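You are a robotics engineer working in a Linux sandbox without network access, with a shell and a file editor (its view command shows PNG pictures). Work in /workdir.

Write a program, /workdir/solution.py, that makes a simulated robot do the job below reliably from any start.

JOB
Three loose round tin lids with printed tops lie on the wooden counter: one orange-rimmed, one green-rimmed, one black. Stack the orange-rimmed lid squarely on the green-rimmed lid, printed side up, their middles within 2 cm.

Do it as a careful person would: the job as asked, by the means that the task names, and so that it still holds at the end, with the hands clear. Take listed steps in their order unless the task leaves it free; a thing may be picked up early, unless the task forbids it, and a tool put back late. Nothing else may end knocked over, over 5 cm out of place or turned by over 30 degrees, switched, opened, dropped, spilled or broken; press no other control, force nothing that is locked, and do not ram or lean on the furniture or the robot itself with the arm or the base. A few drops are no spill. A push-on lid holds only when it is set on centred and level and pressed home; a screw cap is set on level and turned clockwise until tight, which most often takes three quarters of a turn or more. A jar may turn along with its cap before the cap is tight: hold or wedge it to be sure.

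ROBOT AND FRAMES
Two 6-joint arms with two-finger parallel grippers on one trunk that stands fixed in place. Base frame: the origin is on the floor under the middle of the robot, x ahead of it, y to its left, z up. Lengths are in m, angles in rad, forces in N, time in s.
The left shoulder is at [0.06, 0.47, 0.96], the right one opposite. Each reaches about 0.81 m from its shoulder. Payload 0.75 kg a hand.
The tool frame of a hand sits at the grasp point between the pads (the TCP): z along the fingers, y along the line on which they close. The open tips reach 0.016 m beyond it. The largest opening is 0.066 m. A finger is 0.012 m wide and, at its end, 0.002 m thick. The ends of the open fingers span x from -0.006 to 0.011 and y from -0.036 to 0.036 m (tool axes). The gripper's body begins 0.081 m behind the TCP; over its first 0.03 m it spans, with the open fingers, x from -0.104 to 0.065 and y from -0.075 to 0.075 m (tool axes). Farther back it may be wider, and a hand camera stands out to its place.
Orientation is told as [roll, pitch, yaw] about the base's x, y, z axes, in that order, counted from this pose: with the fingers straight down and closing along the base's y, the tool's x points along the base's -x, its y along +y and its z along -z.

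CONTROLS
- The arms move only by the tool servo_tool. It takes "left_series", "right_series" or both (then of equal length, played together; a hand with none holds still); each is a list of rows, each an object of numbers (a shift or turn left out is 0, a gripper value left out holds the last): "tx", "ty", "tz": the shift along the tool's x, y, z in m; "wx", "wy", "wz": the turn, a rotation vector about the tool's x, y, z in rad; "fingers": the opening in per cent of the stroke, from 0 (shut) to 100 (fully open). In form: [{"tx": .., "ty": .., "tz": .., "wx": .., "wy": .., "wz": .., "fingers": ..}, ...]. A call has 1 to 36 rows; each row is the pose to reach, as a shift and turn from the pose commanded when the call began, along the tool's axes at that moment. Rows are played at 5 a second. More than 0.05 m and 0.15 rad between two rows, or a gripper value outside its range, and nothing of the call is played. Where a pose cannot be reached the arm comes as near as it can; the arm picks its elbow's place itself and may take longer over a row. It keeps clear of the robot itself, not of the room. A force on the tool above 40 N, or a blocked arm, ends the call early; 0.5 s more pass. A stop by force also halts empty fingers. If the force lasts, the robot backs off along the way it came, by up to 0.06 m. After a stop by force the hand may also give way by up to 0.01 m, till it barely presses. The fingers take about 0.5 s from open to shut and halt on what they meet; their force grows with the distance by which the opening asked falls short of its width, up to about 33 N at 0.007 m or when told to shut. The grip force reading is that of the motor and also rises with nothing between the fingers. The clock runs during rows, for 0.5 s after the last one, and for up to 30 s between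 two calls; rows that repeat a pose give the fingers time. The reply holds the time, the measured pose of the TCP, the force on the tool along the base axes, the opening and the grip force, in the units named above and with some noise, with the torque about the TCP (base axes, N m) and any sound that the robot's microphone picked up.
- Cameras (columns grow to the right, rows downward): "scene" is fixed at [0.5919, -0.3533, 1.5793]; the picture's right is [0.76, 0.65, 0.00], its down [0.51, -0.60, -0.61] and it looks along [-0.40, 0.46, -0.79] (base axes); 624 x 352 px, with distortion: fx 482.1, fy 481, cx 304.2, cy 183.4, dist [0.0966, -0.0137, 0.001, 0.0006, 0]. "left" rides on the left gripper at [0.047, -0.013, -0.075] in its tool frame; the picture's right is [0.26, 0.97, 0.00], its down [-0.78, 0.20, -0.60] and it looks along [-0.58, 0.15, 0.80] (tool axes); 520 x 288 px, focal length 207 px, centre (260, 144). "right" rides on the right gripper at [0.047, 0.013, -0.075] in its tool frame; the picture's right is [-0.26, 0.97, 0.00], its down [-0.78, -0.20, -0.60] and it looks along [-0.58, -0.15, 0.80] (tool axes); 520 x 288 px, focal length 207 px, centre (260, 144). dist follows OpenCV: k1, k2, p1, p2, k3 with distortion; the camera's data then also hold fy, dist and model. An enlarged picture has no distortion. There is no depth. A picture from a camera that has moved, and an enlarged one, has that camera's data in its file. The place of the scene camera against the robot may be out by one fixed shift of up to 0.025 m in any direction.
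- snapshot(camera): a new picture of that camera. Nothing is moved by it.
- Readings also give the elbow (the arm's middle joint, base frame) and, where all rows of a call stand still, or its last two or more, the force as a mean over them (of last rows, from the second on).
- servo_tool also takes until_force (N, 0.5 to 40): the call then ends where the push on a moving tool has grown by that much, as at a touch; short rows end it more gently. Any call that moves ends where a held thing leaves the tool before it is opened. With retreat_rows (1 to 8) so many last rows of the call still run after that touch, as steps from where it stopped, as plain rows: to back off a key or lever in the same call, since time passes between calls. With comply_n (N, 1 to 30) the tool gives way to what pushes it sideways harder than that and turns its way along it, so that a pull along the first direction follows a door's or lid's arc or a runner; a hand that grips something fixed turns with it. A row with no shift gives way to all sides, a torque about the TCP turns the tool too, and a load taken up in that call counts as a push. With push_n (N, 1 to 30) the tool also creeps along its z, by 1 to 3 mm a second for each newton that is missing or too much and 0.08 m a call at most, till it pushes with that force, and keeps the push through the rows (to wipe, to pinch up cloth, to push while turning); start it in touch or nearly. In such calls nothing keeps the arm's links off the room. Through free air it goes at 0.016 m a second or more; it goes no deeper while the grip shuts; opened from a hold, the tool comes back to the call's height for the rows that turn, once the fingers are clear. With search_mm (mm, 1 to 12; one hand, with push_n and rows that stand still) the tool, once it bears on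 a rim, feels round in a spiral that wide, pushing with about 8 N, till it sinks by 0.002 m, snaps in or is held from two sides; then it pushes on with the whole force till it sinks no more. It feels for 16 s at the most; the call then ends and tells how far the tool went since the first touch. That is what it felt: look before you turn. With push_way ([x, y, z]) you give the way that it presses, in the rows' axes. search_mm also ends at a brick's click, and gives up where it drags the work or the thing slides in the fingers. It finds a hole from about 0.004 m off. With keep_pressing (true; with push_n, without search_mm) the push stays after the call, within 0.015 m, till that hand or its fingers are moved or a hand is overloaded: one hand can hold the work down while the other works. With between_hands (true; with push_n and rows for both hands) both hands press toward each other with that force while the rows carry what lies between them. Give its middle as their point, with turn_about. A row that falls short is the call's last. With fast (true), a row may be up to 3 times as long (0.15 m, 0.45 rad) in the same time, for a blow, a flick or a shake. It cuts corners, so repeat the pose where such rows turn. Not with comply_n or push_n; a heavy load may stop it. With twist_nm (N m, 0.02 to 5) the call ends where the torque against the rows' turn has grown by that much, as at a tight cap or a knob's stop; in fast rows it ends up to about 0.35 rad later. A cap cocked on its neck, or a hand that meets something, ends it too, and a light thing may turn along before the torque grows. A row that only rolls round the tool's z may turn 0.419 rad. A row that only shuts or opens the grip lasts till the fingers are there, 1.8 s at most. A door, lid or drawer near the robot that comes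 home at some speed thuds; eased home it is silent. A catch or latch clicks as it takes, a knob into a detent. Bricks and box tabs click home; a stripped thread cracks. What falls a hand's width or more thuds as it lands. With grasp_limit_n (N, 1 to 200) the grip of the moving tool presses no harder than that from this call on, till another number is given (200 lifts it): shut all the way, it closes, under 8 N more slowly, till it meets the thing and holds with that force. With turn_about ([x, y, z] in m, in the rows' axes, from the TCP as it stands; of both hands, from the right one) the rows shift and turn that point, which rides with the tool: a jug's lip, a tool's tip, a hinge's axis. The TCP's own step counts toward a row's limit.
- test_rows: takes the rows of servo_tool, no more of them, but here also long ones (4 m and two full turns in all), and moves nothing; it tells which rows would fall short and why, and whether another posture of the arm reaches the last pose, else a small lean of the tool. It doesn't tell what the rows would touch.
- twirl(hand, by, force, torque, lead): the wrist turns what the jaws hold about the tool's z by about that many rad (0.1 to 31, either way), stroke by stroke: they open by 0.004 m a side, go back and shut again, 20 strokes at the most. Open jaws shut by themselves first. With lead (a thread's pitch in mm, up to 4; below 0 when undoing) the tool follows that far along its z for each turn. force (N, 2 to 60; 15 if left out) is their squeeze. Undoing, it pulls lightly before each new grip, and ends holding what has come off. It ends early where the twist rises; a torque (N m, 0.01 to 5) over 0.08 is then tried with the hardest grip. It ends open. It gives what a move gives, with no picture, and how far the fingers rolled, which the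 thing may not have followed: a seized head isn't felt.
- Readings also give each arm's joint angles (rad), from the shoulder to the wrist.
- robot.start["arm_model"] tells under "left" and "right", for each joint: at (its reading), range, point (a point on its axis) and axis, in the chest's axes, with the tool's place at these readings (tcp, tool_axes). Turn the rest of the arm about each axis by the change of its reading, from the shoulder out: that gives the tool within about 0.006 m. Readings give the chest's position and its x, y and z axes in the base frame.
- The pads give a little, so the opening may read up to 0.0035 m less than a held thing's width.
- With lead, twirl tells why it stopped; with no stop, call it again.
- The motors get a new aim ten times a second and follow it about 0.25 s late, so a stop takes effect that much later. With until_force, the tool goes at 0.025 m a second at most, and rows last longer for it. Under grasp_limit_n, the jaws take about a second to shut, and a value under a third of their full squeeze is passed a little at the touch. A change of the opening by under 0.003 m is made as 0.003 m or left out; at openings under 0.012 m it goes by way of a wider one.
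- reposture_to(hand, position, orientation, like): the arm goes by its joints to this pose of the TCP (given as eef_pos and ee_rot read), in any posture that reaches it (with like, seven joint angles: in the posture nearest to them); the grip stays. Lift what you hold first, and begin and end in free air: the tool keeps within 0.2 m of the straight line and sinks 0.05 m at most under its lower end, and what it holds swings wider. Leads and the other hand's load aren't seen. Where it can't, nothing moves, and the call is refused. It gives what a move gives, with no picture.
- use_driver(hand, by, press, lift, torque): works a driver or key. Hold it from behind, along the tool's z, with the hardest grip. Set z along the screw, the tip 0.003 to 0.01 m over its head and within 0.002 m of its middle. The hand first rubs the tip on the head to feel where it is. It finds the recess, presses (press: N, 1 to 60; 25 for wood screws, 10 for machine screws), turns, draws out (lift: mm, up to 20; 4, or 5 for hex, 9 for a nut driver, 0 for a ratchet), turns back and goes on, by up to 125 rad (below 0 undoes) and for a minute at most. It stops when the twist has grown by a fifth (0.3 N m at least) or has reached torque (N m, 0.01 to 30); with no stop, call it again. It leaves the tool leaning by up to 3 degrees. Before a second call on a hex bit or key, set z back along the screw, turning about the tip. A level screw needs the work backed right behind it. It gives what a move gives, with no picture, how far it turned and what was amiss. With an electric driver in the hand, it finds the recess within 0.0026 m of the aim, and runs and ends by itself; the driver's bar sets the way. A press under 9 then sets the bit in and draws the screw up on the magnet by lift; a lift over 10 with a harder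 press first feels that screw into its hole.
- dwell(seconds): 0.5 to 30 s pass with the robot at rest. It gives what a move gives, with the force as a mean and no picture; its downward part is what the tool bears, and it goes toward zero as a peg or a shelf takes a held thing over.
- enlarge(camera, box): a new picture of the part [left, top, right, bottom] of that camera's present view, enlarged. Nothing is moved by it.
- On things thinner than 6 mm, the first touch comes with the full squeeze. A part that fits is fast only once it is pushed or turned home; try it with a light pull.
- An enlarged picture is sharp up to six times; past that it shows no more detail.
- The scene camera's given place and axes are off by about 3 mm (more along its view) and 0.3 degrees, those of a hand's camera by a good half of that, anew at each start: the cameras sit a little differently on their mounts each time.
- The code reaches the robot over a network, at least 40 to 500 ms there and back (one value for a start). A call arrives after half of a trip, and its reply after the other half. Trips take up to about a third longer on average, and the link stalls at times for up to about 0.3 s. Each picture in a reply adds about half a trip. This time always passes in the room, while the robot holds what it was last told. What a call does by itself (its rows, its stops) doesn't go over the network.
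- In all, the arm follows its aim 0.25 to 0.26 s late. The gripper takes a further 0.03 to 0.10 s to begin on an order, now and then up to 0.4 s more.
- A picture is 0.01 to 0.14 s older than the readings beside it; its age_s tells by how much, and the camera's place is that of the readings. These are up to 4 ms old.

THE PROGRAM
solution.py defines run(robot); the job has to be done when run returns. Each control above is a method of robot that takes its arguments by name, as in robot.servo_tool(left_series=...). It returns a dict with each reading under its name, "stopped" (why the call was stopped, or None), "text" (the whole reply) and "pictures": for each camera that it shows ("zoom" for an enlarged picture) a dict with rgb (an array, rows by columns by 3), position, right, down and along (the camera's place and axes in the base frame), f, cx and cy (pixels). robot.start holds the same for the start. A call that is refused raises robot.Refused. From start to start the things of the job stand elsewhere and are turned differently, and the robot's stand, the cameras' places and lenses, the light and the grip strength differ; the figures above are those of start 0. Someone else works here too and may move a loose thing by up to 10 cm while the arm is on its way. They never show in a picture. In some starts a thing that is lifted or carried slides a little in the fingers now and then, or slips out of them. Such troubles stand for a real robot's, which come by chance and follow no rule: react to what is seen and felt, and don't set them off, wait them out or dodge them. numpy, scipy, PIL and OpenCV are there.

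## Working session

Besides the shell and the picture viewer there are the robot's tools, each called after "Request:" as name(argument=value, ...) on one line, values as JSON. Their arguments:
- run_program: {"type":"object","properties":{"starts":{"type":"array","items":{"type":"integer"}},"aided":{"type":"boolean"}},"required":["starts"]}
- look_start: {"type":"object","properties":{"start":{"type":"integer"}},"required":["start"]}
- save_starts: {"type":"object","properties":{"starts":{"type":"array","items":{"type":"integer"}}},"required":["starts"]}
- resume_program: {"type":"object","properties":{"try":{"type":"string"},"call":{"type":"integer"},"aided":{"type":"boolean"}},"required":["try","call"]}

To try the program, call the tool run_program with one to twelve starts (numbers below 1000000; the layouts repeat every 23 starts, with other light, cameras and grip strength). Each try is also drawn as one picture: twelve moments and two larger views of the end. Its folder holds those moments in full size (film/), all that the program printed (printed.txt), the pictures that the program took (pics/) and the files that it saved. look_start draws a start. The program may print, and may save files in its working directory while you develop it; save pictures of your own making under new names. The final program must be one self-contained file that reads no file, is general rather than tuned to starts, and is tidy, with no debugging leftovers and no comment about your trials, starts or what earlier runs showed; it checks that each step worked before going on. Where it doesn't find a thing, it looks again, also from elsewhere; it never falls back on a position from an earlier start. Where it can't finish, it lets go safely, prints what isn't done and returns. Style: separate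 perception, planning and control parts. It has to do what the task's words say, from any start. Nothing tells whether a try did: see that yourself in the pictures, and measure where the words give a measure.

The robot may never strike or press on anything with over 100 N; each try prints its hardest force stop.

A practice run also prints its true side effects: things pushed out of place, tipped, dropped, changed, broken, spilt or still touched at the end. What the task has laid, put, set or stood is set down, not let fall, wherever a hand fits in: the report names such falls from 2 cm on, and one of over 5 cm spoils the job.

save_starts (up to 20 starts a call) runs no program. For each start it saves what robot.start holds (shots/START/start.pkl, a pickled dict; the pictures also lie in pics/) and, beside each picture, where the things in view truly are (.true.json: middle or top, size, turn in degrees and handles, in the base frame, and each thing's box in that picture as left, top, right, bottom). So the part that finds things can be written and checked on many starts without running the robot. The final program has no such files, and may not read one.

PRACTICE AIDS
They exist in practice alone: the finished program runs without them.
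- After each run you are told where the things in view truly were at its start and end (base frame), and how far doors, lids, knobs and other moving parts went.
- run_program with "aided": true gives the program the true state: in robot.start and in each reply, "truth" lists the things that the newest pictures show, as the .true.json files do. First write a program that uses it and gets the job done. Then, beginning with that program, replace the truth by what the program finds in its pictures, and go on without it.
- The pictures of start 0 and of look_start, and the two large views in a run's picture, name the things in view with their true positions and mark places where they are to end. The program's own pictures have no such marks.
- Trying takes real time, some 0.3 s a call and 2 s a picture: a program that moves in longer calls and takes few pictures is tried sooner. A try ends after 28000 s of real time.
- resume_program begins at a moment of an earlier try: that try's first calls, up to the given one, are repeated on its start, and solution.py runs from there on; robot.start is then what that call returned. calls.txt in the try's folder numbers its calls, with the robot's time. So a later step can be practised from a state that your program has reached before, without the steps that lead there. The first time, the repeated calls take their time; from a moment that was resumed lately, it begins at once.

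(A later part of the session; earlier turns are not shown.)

View /workdir/runs/015_start225/film.png

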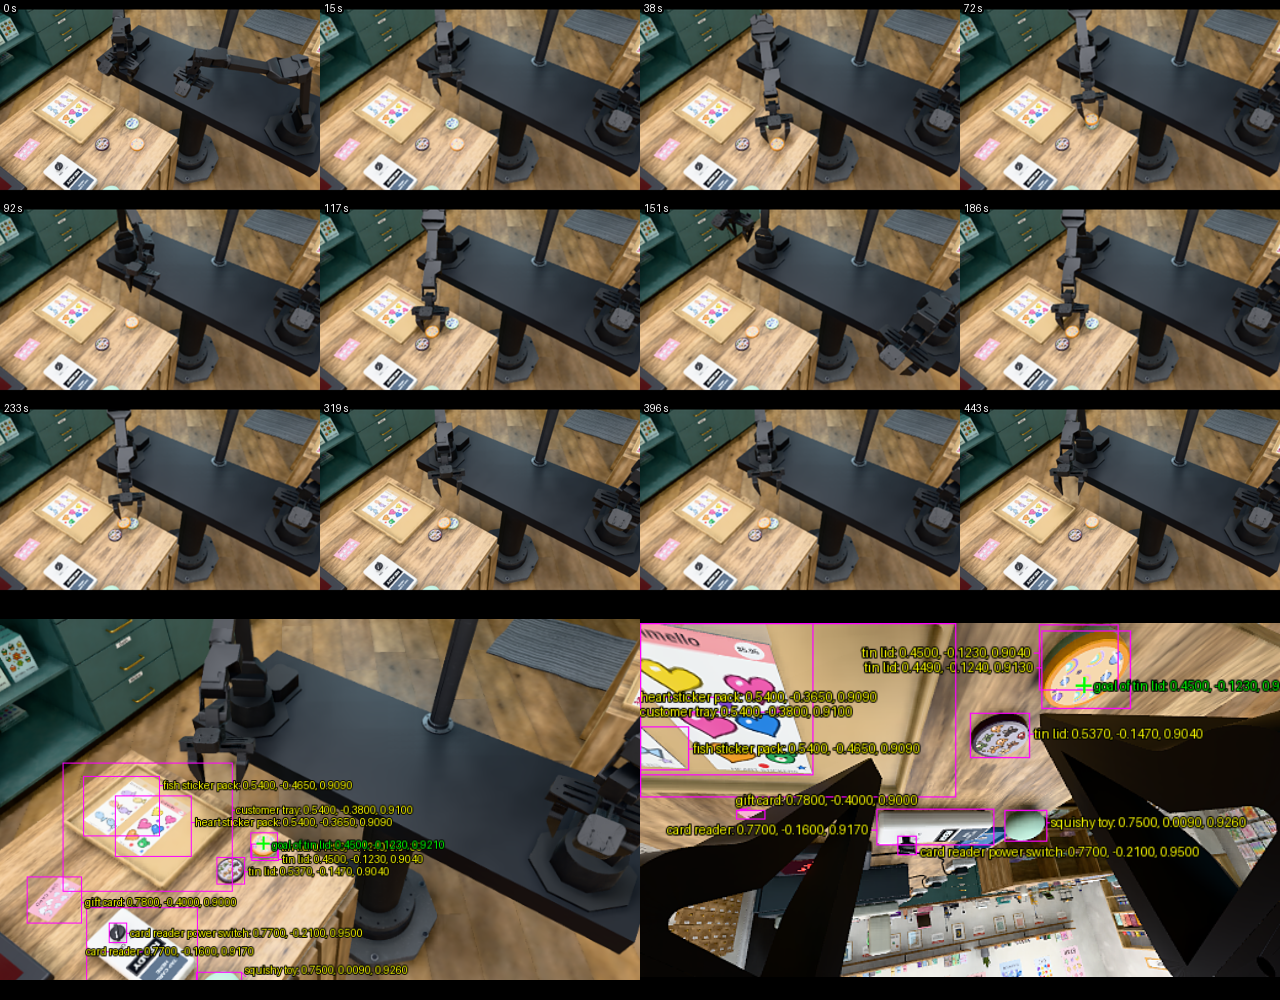

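```bash
cd /workdir && wc -l dev/main.py && sed -n 1,520p dev/main.py
```

```text
1012 dev/main.py
"""Stack the orange-rimmed tin lid on the green-rimmed one.

The scene camera finds the lids roughly. From there on the hand's own camera guides the hand: it
measures each lid against the fingertips, and the hand's true tilt against the level lids.
Lengths are in m, angles in rad.
"""
from contextlib import suppress
from dataclasses import dataclass, field, replace

import cv2
import numpy as np
from scipy.ndimage import gaussian_filter1d, map_coordinates
from scipy.spatial.transform import Rotation

# ----------------------------------------------------------------------------------------------
# Geometry
# ----------------------------------------------------------------------------------------------

UP = np.array([0.0, 0.0, 1.0])
FINGERS_DOWN = np.diag([-1.0, 1.0, -1.0])
ANGLES = np.linspace(0, 2 * np.pi, 96, endpoint=False)
CIRCLE = np.column_stack([np.cos(ANGLES), np.sin(ANGLES), np.zeros_like(ANGLES)])

LID_RADIUS = 0.0295
LID_HEIGHT = 0.009
LID_CHAMFER = 0.001
PRINT_RADIUS = 0.0251

FULL_OPENING = 0.066
# Outline of a fingertip as the hand camera sees it (tool axes, y counted from the pad's face).
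FINGER_OUTLINE = np.array([[0.0120, 0.0132, -0.004], [0.0092, 0.0, 0.016],
                           [-0.0010, 0.0, 0.016], [-0.0081, 0.0018, -0.004]])
# Midway between those corners of the two fingertips that are lowest when the hand leans outward.
TIP = FINGER_OUTLINE[1]


def unit(vectors):
    return vectors / np.maximum(np.linalg.norm(vectors, axis=-1, keepdims=True), 1e-12)


def turn(rotvec):
    return Rotation.from_rotvec(rotvec).as_matrix()


def rotvec_of(matrix):
    return Rotation.from_matrix(matrix).as_rotvec()


def angle_between(a, b):
    return np.arctan2(np.linalg.norm(np.cross(a, b)), a @ b)


def swing(a, b):
    """The least rotation that takes direction a to direction b."""
    return turn(unit(np.cross(a, b)) * angle_between(a, b))


def level_direction(heading):
    return np.array([np.cos(heading), np.sin(heading), 0.0])


@dataclass
class Pose:
    position: np.ndarray
    rotation: np.ndarray

    def __matmul__(self, other):
        return Pose(self.place(other.position), self.rotation @ other.rotation)

    def inverse(self):
        return Pose(-self.rotation.T @ self.position, self.rotation.T)

    def place(self, points):
        return self.position + points @ self.rotation.T

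    def shifted(self, shift):
        return Pose(self.position + shift, self.rotation)


@dataclass
class Lid:
    top: np.ndarray         # middle of the printed face
    normal: np.ndarray      # out of the printed face
    support: float = 0.0    # share of its visible contours that the picture confirms

    @property
    def bottom(self):
        return self.top - LID_HEIGHT * self.normal

    @property
    def is_flat(self):
        """A lid that leans on another is tilted by more."""
        return angle_between(self.normal, UP) < np.radians(6)

    @property
    def pose(self):
        return Pose(self.top, swing(UP, self.normal))

    def carried_by(self, pose):
        return replace(self, top=pose.place(self.top), normal=pose.rotation @ self.normal)

    def hull(self, margin=0.0):
        rim = CIRCLE * (LID_RADIUS + margin)
        return self.pose.place(np.vstack([rim + margin * UP, rim - (LID_HEIGHT + margin) * UP]))


def finger_outline(sign, opening):
    return (FINGER_OUTLINE + [0.0, opening / 2, 0.0]) * [1, sign, 1]


# ----------------------------------------------------------------------------------------------
# Perception
# ----------------------------------------------------------------------------------------------

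# Channel and sign of the outward step at the edge of the print, and at the lid's outline.
EDGES = {"orange": (("hue", -1), ("hue", 1)), "green": (("green", 1), ("hue", -1))}
# How far from the model's contours edges are sought, round by round.
ROUGH_REACHES, FINE_REACHES = (0.010, 0.007, 0.005, 0.004, 0.003), (0.002, 0.002, 0.001, 0.001, 0.0005)
MAP_CELL = 0.002
LEAST_SUPPORT = {"orange": 0.52, "green": 0.65}     # gloss hides more of the orange lid's contours
WORK_SPACE = np.array([[0.1, -0.8, 0.76], [0.95, 0.8, 1.06]])
NEIGHBOURHOOD = np.array([[-0.25, -0.25, -0.03], [0.25, 0.25, 0.03]])


@dataclass
class Lens:
    pose: Pose              # columns of its rotation: right, down, along
    focal: np.ndarray
    middle: np.ndarray
    size: np.ndarray
    distortion: np.ndarray

    @classmethod
    def of(cls, picture):
        u, _, vt = np.linalg.svd(np.column_stack([picture[k] for k in ("right", "down", "along")]))
        return cls(Pose(np.array(picture["position"], float), u @ vt),
                   np.array([picture["f"], picture.get("fy", picture["f"])]),
                   np.array([picture["cx"], picture["cy"]]) - 0.5,
                   np.array(picture["rgb"].shape[1::-1]),
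                   np.array(picture.get("dist", np.zeros(5))))

    @property
    def eye(self):
        return self.pose.position

    def project(self, points):
        local = (points - self.eye) @ self.pose.rotation
        flat = np.clip(local[..., :2] / np.maximum(local[..., 2:], 1e-3), -50, 50)
        if self.distortion.any():
            k1, k2, p1, p2, k3 = self.distortion
            x, y = np.moveaxis(np.clip(flat, -1.5, 1.5), -1, 0)
            r2 = x * x + y * y
            gain = 1 + r2 * (k1 + r2 * (k2 + r2 * k3))
            flat = np.stack([x * gain + 2 * p1 * x * y + p2 * (r2 + 2 * x * x),
                             y * gain + 2 * p2 * x * y + p1 * (r2 + 2 * y * y)], -1)
        return flat * self.focal + self.middle

    def shows(self, point):
        return bool((np.abs(self.project(point) / self.size - 0.5) < 0.55).all())

    def pixels_per_metre(self, point):
        return self.focal[0] / max((point - self.eye) @ self.pose.rotation[:, 2], 0.03)

    def box_around(self, points):
        """A box of the picture's shape that holds the points, as far as the picture does."""
        pixels = np.clip(self.project(points), 0, self.size)
        low, high = pixels.min(0), pixels.max(0)
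        half = self.size / 2 * np.clip(((high - low) / self.size).max(), 1 / 6, 0.9)
        centre = np.clip((low + high) / 2, half, self.size - half)
        return [int(round(value)) for value in np.r_[centre - half, centre + half]]


class View:
    """A picture, its lens, and the part of it that no known thing hides."""

    def __init__(self, lens, rgb):
        self.lens = lens
        self.smooth = cv2.GaussianBlur(np.asarray(rgb, np.float32), (0, 0), 0.6)
        red, green, blue = cv2.split(np.log(self.smooth + 8.0))
        self.channels = {"hue": green - red, "yellow": green - blue, "green": 2 * green - red - blue}
        self.free = np.ones(red.shape, np.uint8)

    def hide(self, points):
        hull = cv2.convexHull(self.lens.project(points).round().astype(np.int32))
        cv2.fillConvexPoly(self.free, hull, 0)

    def sees(self, pixels):
        return map_coordinates(self.free, [pixels[..., 1], pixels[..., 0]], order=0) > 0

    def sample(self, image, pixels):
        return map_coordinates(image, [pixels[..., 1], pixels[..., 0]], order=1, mode="nearest")

    def contour(self, points, tangents):
        """Pixels of a contour in space, and the picture's normals to it."""
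        pixels = self.lens.project(points)
        along = unit(self.lens.project(points + 1e-4 * tangents) - pixels)
        return pixels, np.column_stack([-along[:, 1], along[:, 0]])

    def find_edges(self, image, pixels, normals, reach):
        """Place and steepness of the best rise of the image along each normal."""
        steps = np.arange(-reach - 1.5, reach + 1.51, 0.5)
        profiles = self.sample(image, pixels[:, None] + steps[:, None] * normals[:, None])
        slope = 2 * gaussian_filter1d(profiles, 1.2, axis=1, order=1, mode="nearest")
        inner = slope[:, 1:-1]
        peaks = (inner >= slope[:, :-2]) & (inner > slope[:, 2:])
        merit = np.where(peaks, inner * np.exp(-0.5 * (steps[1:-1] / reach) ** 2), 0)
        best = merit.argmax(1) + 1
        a, b, c = (slope[np.arange(len(pixels)), best + k] for k in (-1, 0, 1))
        offset = steps[best] + 0.25 * np.clip((a - c) / np.minimum(a - 2 * b + c, -1e-9), -1, 1)
        return pixels + offset[:, None] * normals, np.where(merit.max(1) > 0, b, 0)


def robust_fit(misses, x, usable, reach, prior):
    """Gauss-Newton steps that shrink misses(x) (pixels) and prior @ x, discounting outliers."""
    for _ in range(4):
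        miss = misses(x)
        jacobian = np.column_stack([misses(x + step) - miss for step in 1e-5 * np.eye(len(x))]) / 1e-5
        weight = usable / np.sqrt(1 + (4 * miss / reach) ** 2) / (0.75 * reach)
        x = x - np.linalg.lstsq(np.vstack([jacobian * weight[:, None], prior]),
                                np.r_[miss * weight, prior @ x], rcond=None)[0]
    return x


def lid_contours(eye):
    """The edge of the print and the outline seen from eye, all in the lid's own axes."""
    section = np.array([[LID_RADIUS - LID_CHAMFER, 0], [LID_RADIUS, -LID_CHAMFER],
                        [LID_RADIUS, -LID_HEIGHT]])
    across_view = np.column_stack([np.full(len(CIRCLE), eye[2]), LID_RADIUS - CIRCLE @ eye])
    radius, level = section[(across_view @ section.T).argmax(1)].T
    return np.vstack([CIRCLE * PRINT_RADIUS, CIRCLE * radius[:, None] + np.outer(level, UP)])


def fit_lid(view, colour, guess, tilt_sd, height_sd, reaches):
    """Fit the lid's model to the edges near the guess; None if too little of it shows."""
    lens, start = view.lens, guess.pose
    tangents = np.tile(np.cross(UP, CIRCLE), (2, 1))
    halves = np.split(np.arange(len(tangents)), 2)
    prior = np.diag([0, 0, 1 / height_sd, 1 / tilt_sd, 1 / tilt_sd])

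    def pose_of(x):
        return start @ Pose(x[:3], turn([x[3], x[4], 0]))

    def misses(x):
        return ((lens.project(pose_of(x).place(model)) - found) * normals).sum(1)

    x = np.zeros(5)
    for metres in reaches:
        pose = pose_of(x)
        scale = lens.pixels_per_metre(pose.position)
        reach = max(2.0, metres * scale)
        model = lid_contours(pose.inverse().place(lens.eye))
        pixels, normals = view.contour(pose.place(model), tangents @ pose.rotation.T)
        found, steepness = pixels.copy(), np.zeros(len(model))
        for half, (channel, sign) in zip(halves, EDGES[colour]):
            found[half], steepness[half] = view.find_edges(
                sign * view.channels[channel], pixels[half], normals[half], reach)
        visible = view.sees(pixels + 2 * normals) & view.sees(pixels - 2 * normals)
        usable = visible & (steepness > 0.008) & view.sees(found)
        if usable.sum() < 16:
            return None
        x = robust_fit(misses, x, usable, reach, prior)
        if np.abs(x[3:]).max() > 1.0 or np.linalg.norm(x[:3]) > 0.1:
            return None
    if colour == "orange":      # its foot hardly stands out from its own shadow on the wood
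        visible &= model[:, 2] > -LID_HEIGHT / 2
    confirmed = visible & usable & (np.abs(misses(x)) < max(0.8, 0.0004 * scale))
    pose = pose_of(x)
    return Lid(pose.position, pose.rotation[:, 2], confirmed.sum() / max(visible.sum(), 28))


def has_rim_colour(view, colour, lid):
    ring = CIRCLE * (PRINT_RADIUS + LID_RADIUS - LID_CHAMFER) / 2
    facing = CIRCLE @ lid.pose.inverse().place(view.lens.eye) > LID_RADIUS
    wall = CIRCLE[facing] * LID_RADIUS - LID_HEIGHT / 2 * UP
    pixels = view.lens.project(lid.pose.place(np.vstack([ring, wall])))
    pixels = pixels[view.sees(pixels)]
    if len(pixels) < 8:
        return False
    hue, yellow, green = (view.sample(view.channels[name], pixels) for name in ("hue", "yellow", "green"))
    if colour == "orange":      # gloss may wash out much of a rim, and reflections may tint it
        return np.percentile(hue, 25) < -0.15 and np.percentile(yellow, 80) > 1.0 and np.median(yellow) > 0
    return np.percentile(hue, 80) > -0.1 and np.percentile(green, 80) > 0.18


def level_grid(middle, half):
    xs, ys = (np.arange(-extent, extent, MAP_CELL) for extent in half * np.ones(2))
    return middle + np.stack([*np.meshgrid(xs, ys, indexing="ij"), np.zeros((len(xs), len(ys)))], -1)


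def grids_through(space, eye):
    """Level grids through a box of space, spaced so that a lid's size in the picture changes evenly."""
    low, high = space
    farthest, nearest = np.maximum(eye[2] - space[:, 2], 0.05)
    depths = np.geomspace(farthest, nearest, 2 + int(np.log(farthest / nearest) / 0.07))
    return [level_grid(np.r_[(low + high)[:2] / 2, eye[2] - depth], (high - low)[:2] / 2) for depth in depths]


def ring_response(view, colour, grid):
    """How much each place of a level grid looks like the middle of that lid's top."""
    away = unit(grid[..., :2] - view.lens.eye[:2])
    scale = view.lens.focal[0] / np.linalg.norm(grid.mean((0, 1)) - view.lens.eye)

    def edge_field(edge, drop):
        channel, sign = edge
        pixels = view.lens.project(grid - drop * UP).astype(np.float32)
        smooth = cv2.GaussianBlur(view.channels[channel], (0, 0), max(0.3, 0.4 * MAP_CELL * scale))
        flat = cv2.remap(smooth, pixels, None, cv2.INTER_LINEAR, borderMode=cv2.BORDER_REPLICATE)
        seen = cv2.remap(view.free, pixels, None, cv2.INTER_NEAREST)
        slope = np.stack(np.gradient(flat), -1) * seen[..., None]
        return sign * slope / (np.linalg.norm(slope, axis=-1, keepdims=True) + 0.03)

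    def votes(field, radius):
        span = np.arange(-18, 19) * MAP_CELL
        offsets = np.stack(np.meshgrid(span, span, indexing="ij"), -1)
        band = np.exp(-0.5 * ((np.linalg.norm(offsets, axis=-1) - radius) / (0.6 * MAP_CELL)) ** 2)
        kernel = unit(offsets) * (band / band.sum())[..., None]
        return sum(cv2.filter2D(field[..., k].astype(np.float32), -1, kernel[..., k],
                                borderType=cv2.BORDER_CONSTANT) for k in (0, 1))

    print_edge, outline_edge = EDGES[colour]
    far, near = edge_field(outline_edge, 0.0), edge_field(outline_edge, LID_HEIGHT)
    outline = far * ((far * away).sum(-1) > 0)[..., None] + near * ((near * away).sum(-1) < 0)[..., None]
    return votes(outline, LID_RADIUS) + votes(edge_field(print_edge, 0.0), PRINT_RADIUS)


def lid_candidates(view, colour, grids, count=3):
    """The likeliest places of a level lid, best first, one for each line of sight."""
    eye, peaks = view.lens.eye, []
    for grid in grids:
        response = ring_response(view, colour, grid)
        crest = (response == cv2.dilate(response, np.ones((11, 11)))) & (response > 0.15)
        peaks += zip(response[crest], grid[crest])
    chosen = []
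    for _, top in sorted(peaks, key=lambda peak: -peak[0]):
        sight = unit(top - eye)
        if all(np.linalg.norm(np.cross(lid.top - eye, sight)) > LID_RADIUS / 2 for lid in chosen):
            chosen.append(Lid(top, UP))
        if len(chosen) == count:
            break
    return chosen


def measure_lid(view, colour, guess, tilt_sd, height_sd):
    """The lid at or within a few centimetres of the guess, or None."""
    def seeds():
        yield guess
        sight = guess.top - view.lens.eye
        shares = np.linspace(-1, 1, 7) * min(0.12, 3 * height_sd / abs(sight[2]))
        for lid in lid_candidates(view, colour, [level_grid(guess.top + s * sight, 0.07) for s in shares]):
            yield replace(lid, normal=guess.normal)

    def fits():
        for seed in seeds():
            rough = fit_lid(view, colour, seed, tilt_sd, height_sd, ROUGH_REACHES + FINE_REACHES)
            if rough:
                yield rough
                # A strong edge next to a faint one may have drawn the model askew.
                straightened = replace(rough, normal=seed.normal)
                yield fit_lid(view, colour, straightened, tilt_sd, height_sd, FINE_REACHES)

    best, to_beat = None, LEAST_SUPPORT[colour]
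    for lid in fits():
        if lid and lid.support > to_beat and has_rim_colour(view, colour, lid):
            best, to_beat = lid, lid.support
        if to_beat > 0.85:
            break
    return best


def fit_mount_shift(view, tool):
    """How far the hand camera sits from its given place (tool axes), told by the open fingertips."""
    shares = np.linspace(0.25, 0.75, 10)[:, None]
    points, tangents = [], []
    for sign in (1, -1):
        corners = finger_outline(sign, FULL_OPENING)
        for a, b in zip(corners, corners[1:]):
            points.append(a + shares * (b - a))
            tangents.append(np.tile(sign * unit(b - a), (len(shares), 1)))
    points, tangents = np.vstack(points), np.vstack(tangents) @ tool.rotation.T

    def misses(shift):
        return ((view.lens.project(tool.place(points - shift)) - found) * normals).sum(1)

    shift = np.zeros(3)
    for reach in (10, 6, 3, 2):
        pixels, normals = view.contour(tool.place(points - shift), tangents)
        found, steepness = view.find_edges(view.smooth[..., 1], pixels, normals, reach)
        shift = robust_fit(misses, shift, steepness > 3, reach, np.eye(3) / 0.005)
    confirmed = (steepness > 3) & (np.abs(misses(shift)) < 0.6)
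    return shift if confirmed.mean() > 0.6 else None


def clutter_around(view, lid):
    """Points of the counter around a lid where the picture shows something else than wood."""
    points = level_grid(lid.bottom, 0.07)[::2, ::2].reshape(-1, 3)
    view.hide(lid.hull(0.002))
    pixels = view.lens.project(points)
    seen = view.sees(pixels)
    if not seen.any():
        return points[seen]
    hue, yellow = (view.sample(view.channels[name], pixels[seen]) for name in ("hue", "yellow"))
    return points[seen][(hue > np.median(hue) + 0.12) | (yellow < 0.4 * np.median(yellow))]


class Camera:
    """Takes pictures and finds lids in them."""

    def __init__(self, robot, name):
        self.robot, self.name = robot, name
        self.given = Lens.of(robot.start["pictures"][name])
        self.levelled = True

    def lens(self):
        return self.given

    def view_of(self, picture):
        return View(Lens.of(picture), picture["rgb"])

    def whole(self):
        return self.view_of(self.robot.snapshot(camera=self.name)["pictures"][self.name])

    def close_up(self, lids, margin=0.012):
        box = self.lens().box_around(np.vstack([lid.hull(margin) for lid in lids]))
        return self.view_of(self.robot.enlarge(camera=self.name, box=box)["pictures"]["zoom"])

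    def search(self, colour, near=None, behind=None):
        """Look for a lid where it was last seen, all around, and under a lid that it may lie behind."""
        def masked(view):
            if behind:
                view.hide(behind.hull(0.0005))
            return view

        def guesses():
            if near and self.lens().shows(near.top):
                yield near
            grids = grids_through(near.top + NEIGHBOURHOOD if near else WORK_SPACE, self.lens().eye)
            yield from lid_candidates(masked(self.whole()), colour, grids)
            if behind:
                yield Lid(behind.bottom, UP)

        def inspect(guess):
            view = masked(self.close_up([guess], margin=0.02))
            return measure_lid(view, colour, guess, self.tilt_sd(colour), height_sd=0.02)

        for guess in guesses():
            lid = inspect(guess)
            if lid and np.linalg.norm(lid.top - guess.top) > 0.02:      # the close-up may have cut it off
                lid = inspect(replace(lid, normal=guess.normal))
            if lid and angle_between(lid.normal, UP) < 0.5:
                return lid
        return None

    def tilt_sd(self, colour):
        """How far off level a lid may look. The orange one may be leaning on another."""
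        return 0.1 if colour == "orange" or not self.levelled else 0.02


class HandCamera(Camera):
    """The camera of one hand. It gives places in that arm's readings, set level by the lids."""

    def __init__(self, robot, arm):
        super().__init__(robot, arm.side)
        self.arm = arm
        self.mount = arm.reading.inverse() @ self.given.pose
        self.calibrated = self.levelled = False

    def lens(self):
        return replace(self.given, pose=self.arm.tool @ self.mount)

    def view_of(self, picture):
        view = View(replace(Lens.of(picture), pose=self.lens().pose), picture["rgb"])
        for sign in (1, -1):
            back, near, far, inner = finger_outline(sign, self.arm.opening - 0.002)
            finger = np.array([near + 3.5 * (back - near), near, far, far + 3.5 * (inner - far)])
            view.hide(self.arm.tool.place(np.vstack([finger + [0.001, 0, 0.001], finger - [0.001, 0, 0]])))
        return view

    def calibrate(self):
        if not self.calibrated:
            shift = fit_mount_shift(self.whole(), self.arm.tool)
            if shift is not None:
                self.mount, self.calibrated = self.mount.shifted(shift), True

    def search(self, colour, near=None, behind=None):
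        lid = super().search(colour, near, behind)
        if not lid or behind:
            return lid
        if self.levelled:
            return self.level_by(lid)
        self.levelled = True
        return self.align(lid, UP if not near or near.is_flat else near.normal)

    def level_by(self, lid):
        return self.align(lid, UP) if lid.is_flat and lid.support > 0.7 else lid

    def align(self, lid, normal):
        """Correct the hand's tilt by a lid whose true normal is known; gives the lid as it then appears."""
        before = self.arm.tool
        self.arm.tilt_error = self.arm.reading.rotation.T @ swing(lid.normal, normal) @ before.rotation
        return lid.carried_by(self.arm.tool @ before.inverse())

    def forget_level(self):
        self.levelled, self.arm.tilt_error = False, np.eye(3)


# ----------------------------------------------------------------------------------------------
# Planning
# ----------------------------------------------------------------------------------------------

TIP_HEIGHT = 0.002      # of the fingertips over the lid's underside
TIP_SETBACK = 0.003     # of the fingertips short of the lid's middle
CARRY_GAP = 0.020       # between the carried lid and the top of a lying one
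LOOK_STANDOFF = (0.08, 0.10)
LEANS = np.radians(np.arange(30, 52, 3))
SWIVELS = np.radians(np.arange(-60, 61, 15))
MAX_STRETCH = 0.99
WELL_CENTRED = 0.010
CHANGE_OF_ARMS = 0.15   # its cost, as that of so much more lean
```

```bash
cd /workdir && sed -n 520,1100p dev/main.py
```

```text
class Chain:
    """Kinematics of one arm."""

    def __init__(self, start, side):
        model = start["arm_model"][side]
        chest = Pose(np.array(start["chest position"]), np.array(start["chest axes"]).T)
        self.moving = [k for k, (low, high) in enumerate(model["range"]) if high > low]
        self.zero = np.array(model["at"])
        self.points = chest.place(np.array(model["point"])[self.moving])
        self.axes = unit(np.array(model["axis"])[self.moving] @ chest.rotation.T)
        self.tool = chest @ Pose(np.array(model["tcp"]), turn(rotvec_of(np.array(model["tool_axes"]).T)))
        self.shoulder, elbow, _, wrist = self.points[1:5]
        self.length = np.linalg.norm(elbow - self.shoulder) + np.linalg.norm(wrist - elbow)
        self.wrist = self.tool.inverse().place(wrist)

    def joints_of(self, readings):
        """The angles of the moving joints, counted from the model's."""
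        return (readings - self.zero)[self.moving]

    def forward(self, joints):
        """The tool's pose and Jacobian."""
        moved, points, axes = Pose(np.zeros(3), np.eye(3)), [], []
        for point, axis, angle in zip(self.points, self.axes, joints):
            points.append(moved.place(point))
            axes.append(moved.rotation @ axis)
            rotation = turn(axis * angle)
            moved = moved @ Pose(point - rotation @ point, rotation)
        tool = moved @ self.tool
        return tool, np.vstack([np.cross(axes, tool.position - points).T, np.transpose(axes)])

    def solve(self, goal, joints):
        for _ in range(40):
            tool, jacobian = self.forward(joints)
            miss = np.r_[goal.position - tool.position, rotvec_of(goal.rotation @ tool.rotation.T)]
            if np.abs(miss).max() < 1e-5:
                break
            joints = joints + np.linalg.solve(jacobian.T @ jacobian + 1e-3 * np.eye(6), jacobian.T @ miss)
        return joints

    def stretch(self, pose):
        """The share of the arm's full length that a pose takes."""
        return np.linalg.norm(pose.place(self.wrist) - self.shoulder) / self.length

    def heading_to(self, point):
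        return np.arctan2(point[1] - self.shoulder[1], point[0] - self.shoulder[0])


@dataclass
class Grip:
    """How a hand takes a lid: it leans outward along the heading, with a finger at either side."""
    heading: float
    lean: float

    def rotation(self, normal=UP):
        leaning = Rotation.from_euler("yz", [-self.lean, self.heading]).as_matrix()
        return swing(UP, normal) @ leaning @ FINGERS_DOWN

    def axes(self, lid):
        """Columns: ahead, to the left and up, in the lid's plane."""
        return lid.pose.rotation @ turn(self.heading * UP)

    def pose(self, lid, standoff=(0.0, 0.0)):
        """The tool's pose at the lid, or so far back from it and over it."""
        back, up = standoff
        tip = lid.bottom + self.axes(lid) @ [-TIP_SETBACK - back, 0.0, TIP_HEIGHT + up]
        rotation = self.rotation(lid.normal)
        return Pose(tip - rotation @ TIP, rotation)


def lid_on(lid, gap=0.0):
    return Lid(lid.top + (LID_HEIGHT + gap) * UP, UP)


def is_stacked(orange, green):
    offset = orange.bottom - green.top
    return np.linalg.norm(offset[:2]) < WELL_CENTRED and abs(offset[2]) < 0.7 * LID_HEIGHT and orange.is_flat


def is_between_fingers(lid):
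    """Whether a lid, given in the tool's axes, lies where the fingers can hold it."""
    tip = lid.pose.inverse().place(TIP)
    return np.linalg.norm(tip[:2]) < 0.025 and -0.025 < tip[2] < 0.002


def points_under_fingers(grip, lid, clutter):
    ahead, left, _ = ((clutter - lid.bottom) @ grip.axes(lid)).T
    return np.sum((ahead > -0.022) & (ahead < 0.012) & (np.abs(left) < 0.046))


@dataclass(order=True)
class Plan:
    overreach: float
    cost: float
    grip: Grip = field(compare=False)


def plan_grip(chain, source, target, failed_headings, clutter=np.empty((0, 3))):
    """One arm's best plan for taking the source lid and setting it on the target."""
    def rated(swivel, lean):
        grip = Grip(chain.heading_to(source.top) + swivel, lean)
        setting = Grip(chain.heading_to(target.top), lean).pose(lid_on(target, CARRY_GAP))
        stretch = max(chain.stretch(grip.pose(source)), chain.stretch(setting))
        repeats = sum(max(1 - abs(heading - grip.heading) / 0.8, 0) for heading in failed_headings)
        cost = (lean + 0.5 * abs(swivel) + 0.3 * stretch + 8 * max(stretch - 0.955, 0)
                + 0.1 * points_under_fingers(grip, source, clutter) + 0.6 * repeats)
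        return Plan(max(stretch - MAX_STRETCH, 0), cost, grip)

    return min(rated(swivel, lean) for swivel in SWIVELS for lean in LEANS)


def setting_pose(chain, grip, held, target, gap):
    """The tool's pose that has the held lid (tool axes) over the target, as level as the arm can."""
    upright = replace(grip, heading=chain.heading_to(target.top)).rotation()
    levelling = rotvec_of(swing(upright @ held.normal, UP))
    for share in (1.0, 0.75, 0.5, 0.25, 0.0):
        rotation = turn(share * levelling) @ upright
        droop = LID_RADIUS * np.sin(angle_between(rotation @ held.normal, UP))
        pose = Pose(target.top + (gap + droop) * UP - rotation @ held.bottom, rotation)
        lean = angle_between(rotation[:, 2], -UP)
        if chain.stretch(pose) < MAX_STRETCH + 0.005 and lean < LEANS[-1] + 0.05:
            return pose
    return None


def hover_pose(chain, lid, swivel):
    """A pose with a good view of the lid; it lies farther back where the arm is too short."""
    facing = Grip(chain.heading_to(lid.top) + swivel, LEANS[0])
    pose = facing.pose(replace(lid, normal=UP), LOOK_STANDOFF)
    shortfall = max(chain.stretch(pose) - 0.96, 0) * chain.length
    return pose.shifted(shortfall * unit(chain.shoulder - pose.place(chain.wrist)))


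def lookout_poses(chain):
    """High poses from which a hand's camera sweeps the space ahead of its shoulder."""
    inward = -np.sign(chain.shoulder[1])
    for heading in inward * np.radians([45, 15, -15]):
        position = chain.shoulder + 0.42 * level_direction(heading) + 0.16 * UP
        yield Pose(position, Grip(heading, np.radians(10)).rotation())


# ----------------------------------------------------------------------------------------------
# Control
# ----------------------------------------------------------------------------------------------

ROW_TIME = 0.2
TRAVEL_SPEED, CARRY_SPEED, FINE_SPEED = 0.12, 0.06, 0.02
GRIP_FORCE = 20
ATTEMPTS = 8
# Stations on the way to the lid: standoff (back, up), and the miss allowed there (ahead, left, up).
APPROACH = [((0.025, 0.045), (0.010, 0.010, 0.010)), ((0.011, 0.020), (0.005, 0.003, 0.005)),
            ((0.005, 0.009), (0.004, 0.0015, 0.004)), ((0.0, 0.0), (0.003, 0.003, 0.0018))]
# Stations over the green lid: the gap, the sideways miss allowed there, and the speed.
DESCENT = [(CARRY_GAP, 0.006, CARRY_SPEED), (0.008, 0.003, FINE_SPEED)]


def joint_play(reach):
    """How far each joint's aim can move back before friction lets go; the shoulder's grows with its load."""
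    return np.array([0.003, 0.06 * reach, 0.009, 0.003, 0.007, 0.003])


class Setback(Exception):
    """A step did not work out."""


class Arm:
    """Moves one arm by its readings, making up for the friction of its joints."""

    def __init__(self, robot, side):
        self.robot, self.side = robot, side
        self.chain = Chain(robot.start, side)
        self.tilt_error = np.eye(3)
        self._take_reply(robot.start)
        self.aim = self.joints      # the joint angles last commanded
        self.ways = np.zeros(6)     # the way in which each joint last turned

    @property
    def tool(self):
        return Pose(self.reading.position, self.reading.rotation @ self.tilt_error)

    def _take_reply(self, reply):
        rotation = Rotation.from_euler("xyz", reply[f"{self.side}_ee_rot"]).as_matrix() @ FINGERS_DOWN
        self.reading = Pose(np.array(reply[f"{self.side}_eef_pos"]), rotation)
        self.joints = self.chain.solve(self.reading, self.chain.joints_of(reply[f"{self.side}_joint angles"]))
        self.opening = reply[f"{self.side}_width"]

    def _servo(self, rows, **options):
        try:
            reply = self.robot.servo_tool(**{f"{self.side}_series": rows}, **options)
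        except self.robot.Refused as refusal:
            raise Setback(f"a move was refused ({refusal})") from refusal
        self._take_reply(reply)
        if reply["stopped"]:
            self.aim, self.ways = self.joints, np.zeros(6)
            raise Setback(f"the {self.side} arm was stopped ({reply['stopped']})")

    def _play(self, pose):
        return joint_play(np.linalg.norm((pose.position - self.chain.shoulder)[:2]))

    def _glide(self, goal, speed):
        """One call toward the goal, along a straight line."""
        start = self.reading
        shift, twist = goal.position - start.position, rotvec_of(goal.rotation @ start.rotation.T)
        needed = 1.5 * max(np.linalg.norm(shift) / (speed * ROW_TIME), np.linalg.norm(twist) / 0.08, 1)
        count = min(int(np.ceil(needed)), 35)
        progress = np.linspace(0, 1, count + 1)[1:]
        joints = turning_point = self.joints
        bias = self.aim - joints - self.ways * self._play(start) / 2
        rows, origin, ways = [], self.chain.forward(self.aim)[0].inverse(), self.ways
        for share in progress ** 2 * (3 - 2 * progress) * min(count / needed, 1):
            waypoint = Pose(start.position + share * shift, turn(share * twist) @ start.rotation)
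            joints = self.chain.solve(waypoint, joints)
            going = np.abs(joints - turning_point) > 0.0012
            ways = np.where(going, np.sign(joints - turning_point), ways)
            turning_point = np.where(going, joints, turning_point)
            aim = joints + bias + ways * self._play(waypoint) / 2
            row = origin @ self.chain.forward(aim)[0]
            values = np.r_[row.position, rotvec_of(row.rotation)].tolist()
            rows.append(dict(zip(("tx", "ty", "tz", "wx", "wy", "wz"), values)))
        self._servo(rows + rows[-1:])
        self.aim, self.ways = aim, ways

    def move(self, goal, speed, tolerance=0.005, tries=4):
        goal = Pose(goal.position, goal.rotation @ self.tilt_error.T)
        if self.chain.stretch(goal) > 1.005:
            raise Setback(f"the {self.side} arm does not reach that far")
        for _ in range(tries):
            self._glide(goal, speed)
            if np.linalg.norm(goal.position - self.reading.position) < tolerance:
                break

    def open(self):
        self._servo([{"fingers": 100}] * 3)

    def shut(self):
        self._servo([{"fingers": 0}] * 4, grasp_limit_n=GRIP_FORCE)

    def park(self):
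        place = self.chain.shoulder * [1, 0.85, 1] + [0.22, 0.0, 0.18]
        self.move(Pose(place, FINGERS_DOWN), TRAVEL_SPEED, tolerance=0.03)


class Job:
    """Looks, picks and sets down, and starts over until it sees the lids stacked."""

    def __init__(self, robot):
        self.arms = {side: Arm(robot, side) for side in ("left", "right")}
        self.cameras = {side: HandCamera(robot, arm) for side, arm in self.arms.items()}
        self.scene = Camera(robot, "scene")
        self.failed_headings = {side: [] for side in self.arms}
        self.lids = {}                      # where each lid was last seen lying, by colour
        self.lost = {"orange", "green"}
        self.side = self.grip = None        # of the working hand
        self.held = None                    # the orange lid in the tool's axes, while it is held
        self.low = False                    # whether the working hand is down among the lids

    @property
    def arm(self):
        return self.arms[self.side]

    @property
    def camera(self):
        return self.cameras[self.side]

    def run(self):
        for attempts_left in range(ATTEMPTS, -1, -1):
            try:
                self.let_go()
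                if self.lost:
                    self.find_lost_lids()
                    self.choose_arm()
                self.survey()
                if is_stacked(self.lids["orange"], self.lids["green"]):
                    print("Done: the orange lid lies squarely on the green one.")
                    return
                if attempts_left:
                    if self.choose_arm():
                        self.survey()
                    self.choose_grip()
                    self.pick_up()
                    self.set_on_green()
            except Setback as setback:
                print(f"Setback: {setback}.")
        print("Not done: the orange lid is not seen stacked squarely on the green one.")

    def note(self, *args):
        pass

    # Looking

    def look_for(self, colours, camera):
        """Search for these lids from one viewpoint; tells which of them stay unseen."""
        seen = {}
        for colour in ("orange", "green") if "green" in colours else ("orange",):
            lid = camera.search(colour, self.lids.get(colour), behind=seen.get("orange"))
            if lid:
                seen[colour] = lid
        self.lids.update(seen)
        return set(colours) - set(seen)

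    def viewpoints(self):
        """Cameras to search with; the arms are moved between them."""
        yield self.scene
        for arm in self.arms.values():
            arm.park()
        yield self.scene
        for side, arm in self.arms.items():
            for pose in lookout_poses(arm.chain):
                arm.move(pose, TRAVEL_SPEED, tolerance=0.03)
                yield self.cameras[side]
            arm.park()

    def find_lost_lids(self):
        viewpoints = self.viewpoints()
        while self.lost:
            camera = next(viewpoints, None)
            if not camera:
                raise Setback(f"found no {' and no '.join(sorted(self.lost))} lid")
            self.lost = self.look_for(self.lost, camera)

    def hover(self, colour, swivel=0.0):
        """Bring the working hand to where it has a good view of that lid, the other one out of its way."""
        lid = self.lids[colour]
        for arm in self.arms.values():
            if arm is not self.arm and np.linalg.norm(lid.top - arm.reading.position) < 0.45:
                arm.park()
        self.arm.move(hover_pose(self.arm.chain, lid, swivel), TRAVEL_SPEED, tolerance=0.015)

    def survey(self):
        """Measure both lids with the working hand's camera, from as many sides as it takes."""
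        unseen = {"orange", "green"}
        for colour, swivel in (("green", 0.0), ("orange", 0.0), ("green", 0.7), ("orange", -0.7)):
            self.hover(colour, swivel)
            self.camera.calibrate()
            unseen = self.look_for(unseen, self.camera)
            if not unseen:
                self.note("survey", self.lids["orange"].bottom - self.lids["green"].top)
                return
        self.lost = unseen
        self.camera.forget_level()
        raise Setback(f"lost sight of the {' and the '.join(sorted(unseen))} lid")

    # Choosing

    def plan(self, side, **options):
        return plan_grip(self.arms[side].chain, self.lids["orange"], self.lids["green"],
                         self.failed_headings[side], **options)

    def choose_arm(self):
        """Choose the working hand; tells whether it is another one than before."""
        plans, before = {side: self.plan(side) for side in self.arms}, self.side
        if before:
            plans[before].cost -= CHANGE_OF_ARMS
        self.side = min(plans, key=plans.get)
        return self.side != before

    def choose_grip(self):
        self.hover("orange")
        if self.look_for({"orange"}, self.camera):
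            self.lost.add("orange")
            raise Setback("lost sight of the orange lid")
        plan = self.plan(self.side, clutter=clutter_around(self.camera.whole(), self.lids["orange"]))
        if plan.overreach:
            raise Setback(f"the {self.side} arm does not reach both lids")
        self.grip = plan.grip

    # Picking up

    def pick_up(self):
        arm = self.arm
        arm.move(self.grip.pose(self.lids["orange"], LOOK_STANDOFF), TRAVEL_SPEED, tolerance=0.015)
        self.low = True
        for standoff, allowed in APPROACH:
            self.approach(standoff, np.array(allowed))
        self.held = self.lids["orange"].carried_by(arm.tool.inverse())
        arm.shut()
        self.check_width()
        rise = self.lids["green"].top[2] + CARRY_GAP - self.lids["orange"].bottom[2]
        arm.move(arm.tool.shifted(rise * UP), CARRY_SPEED)
        self.look_at_held()

    def approach(self, standoff, allowed):
        """Steer the open fingers to a station on the way to the orange lid, by sight."""
        arm, grip, lid = self.arm, self.grip, self.lids["orange"]
        goal, held_up = grip.pose(lid, standoff), 0.0
        for _ in range(7):
            arm.move(goal, CARRY_SPEED if standoff[1] > 0.03 else FINE_SPEED, tries=1)
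            seen = measure_lid(self.camera.close_up([lid]), "orange", lid, tilt_sd=0.1, height_sd=0.02)
            if not seen or np.linalg.norm(seen.top - lid.top) > 0.02 + standoff[1] / 2:
                raise Setback("the orange lid is not seen where it was")
            lid = self.lids["orange"] = self.camera.level_by(seen)
            axes = grip.axes(lid)
            miss = (grip.pose(lid, standoff).place(TIP) - arm.tool.place(TIP)) @ axes
            self.note("approach", standoff, miss)
            if (np.abs(miss) < allowed).all():
                return
            held_up = held_up - miss[2] if miss[2] < -allowed[2] else 0.0
            if held_up > 0.02:      # more than friction explains: a finger rests on something
                break
            goal = arm.tool.shifted(axes @ np.where(np.abs(miss) > allowed / 2, miss, 0))
        self.failed_headings[self.side].append(grip.heading)
        raise Setback("the fingers did not get beside the orange lid")

    def check_width(self):
        if not 2 * LID_RADIUS - 0.012 < self.arm.opening < 2 * LID_RADIUS + 0.003:
            self.held = None
            raise Setback("the orange lid is not in the fingers")

    def look_at_held(self):
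        """Measure the held lid anew; gives it, and the view of what lies under it."""
        self.check_width()
        expected = self.held.carried_by(self.arm.tool)
        view = self.camera.close_up([expected, self.lids["green"]], margin=0.015)
        orange = measure_lid(view, "orange", expected, tilt_sd=0.3, height_sd=0.02)
        if not orange:
            raise Setback("the held lid can't be made out")
        self.held = orange.carried_by(self.arm.tool.inverse())
        if not is_between_fingers(self.held):
            self.held = None
            raise Setback("the orange lid has slipped out")
        view.hide(orange.hull(0.0005))
        return orange, view

    # Setting down

    def carry(self, target, gap, speed=CARRY_SPEED, **options):
        pose = setting_pose(self.arm.chain, self.grip, self.held, target, gap)
        if not pose:
            raise Setback("this grip does not reach the green lid")
        self.arm.move(pose, speed, **options)

    def carry_back(self):
        """Bring the held lid over the place where it lay, and give that place."""
        origin = Lid(self.lids["orange"].bottom, UP)
        self.carry(origin, self.lids["green"].top[2] + CARRY_GAP - origin.top[2])
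        return origin

    def find_green_again(self):
        """Look around from under the hand, here and back where the held lid was taken."""
        for go in (lambda: self.carry(self.lids["green"], CARRY_GAP), self.carry_back):
            go()
            green = self.camera.search("green", self.lids["green"], behind=self.look_at_held()[0])
            if green:
                return green
        raise Setback("the green lid is no longer where it was")

    def set_on_green(self):
        station = 0
        for _ in range(16):
            gap, allowed, speed = DESCENT[station]
            self.carry(self.lids["green"], gap, speed, tries=1)
            orange, view = self.look_at_held()
            green = measure_lid(view, "green", replace(self.lids["green"], normal=UP),
                                tilt_sd=0.02, height_sd=0.004)
            self.lids["green"] = green or self.find_green_again()
            miss = orange.bottom - self.lids["green"].top - gap * UP
            self.note("set", gap, miss, self.held.bottom, self.held.normal)
            if not green or np.linalg.norm(miss[:2]) > 0.015:
                station = 0
            elif np.linalg.norm(miss[:2]) < allowed and abs(miss[2]) < 0.007:
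                station += 1
                if station == len(DESCENT):
                    return self.set_down(green)
        raise Setback("the held lid did not get over the green one")

    def set_down(self, support):
        self.carry(support, -0.0015, FINE_SPEED, tolerance=0.003, tries=2)
        self.note("down", self.held.carried_by(self.arm.tool).bottom - support.top)
        if self.held.carried_by(self.arm.tool).bottom[2] > support.top[2] + 0.012:
            raise Setback("something keeps the held lid from going down")
        self.lids["orange"], self.held = lid_on(support), None

    def let_go(self):
        """Put back what the hand still holds, open it and take it clear of the lids."""
        if not self.low:
            return
        arm = self.arm
        with suppress(Setback):
            if self.held:
                self.look_at_held()
        with suppress(Setback):
            if self.held:
                self.set_down(self.carry_back())
        self.held = None
        arm.open()
        back = -unit(arm.tool.rotation[:, 2] * [1, 1, 0])
        arm.move(arm.tool.shifted(0.008 * back + 0.02 * UP), FINE_SPEED)
        arm.move(arm.tool.shifted(0.06 * back + 0.075 * UP), CARRY_SPEED, tolerance=0.015)
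        self.low = False


def run(robot):
    Job(robot).run()
```

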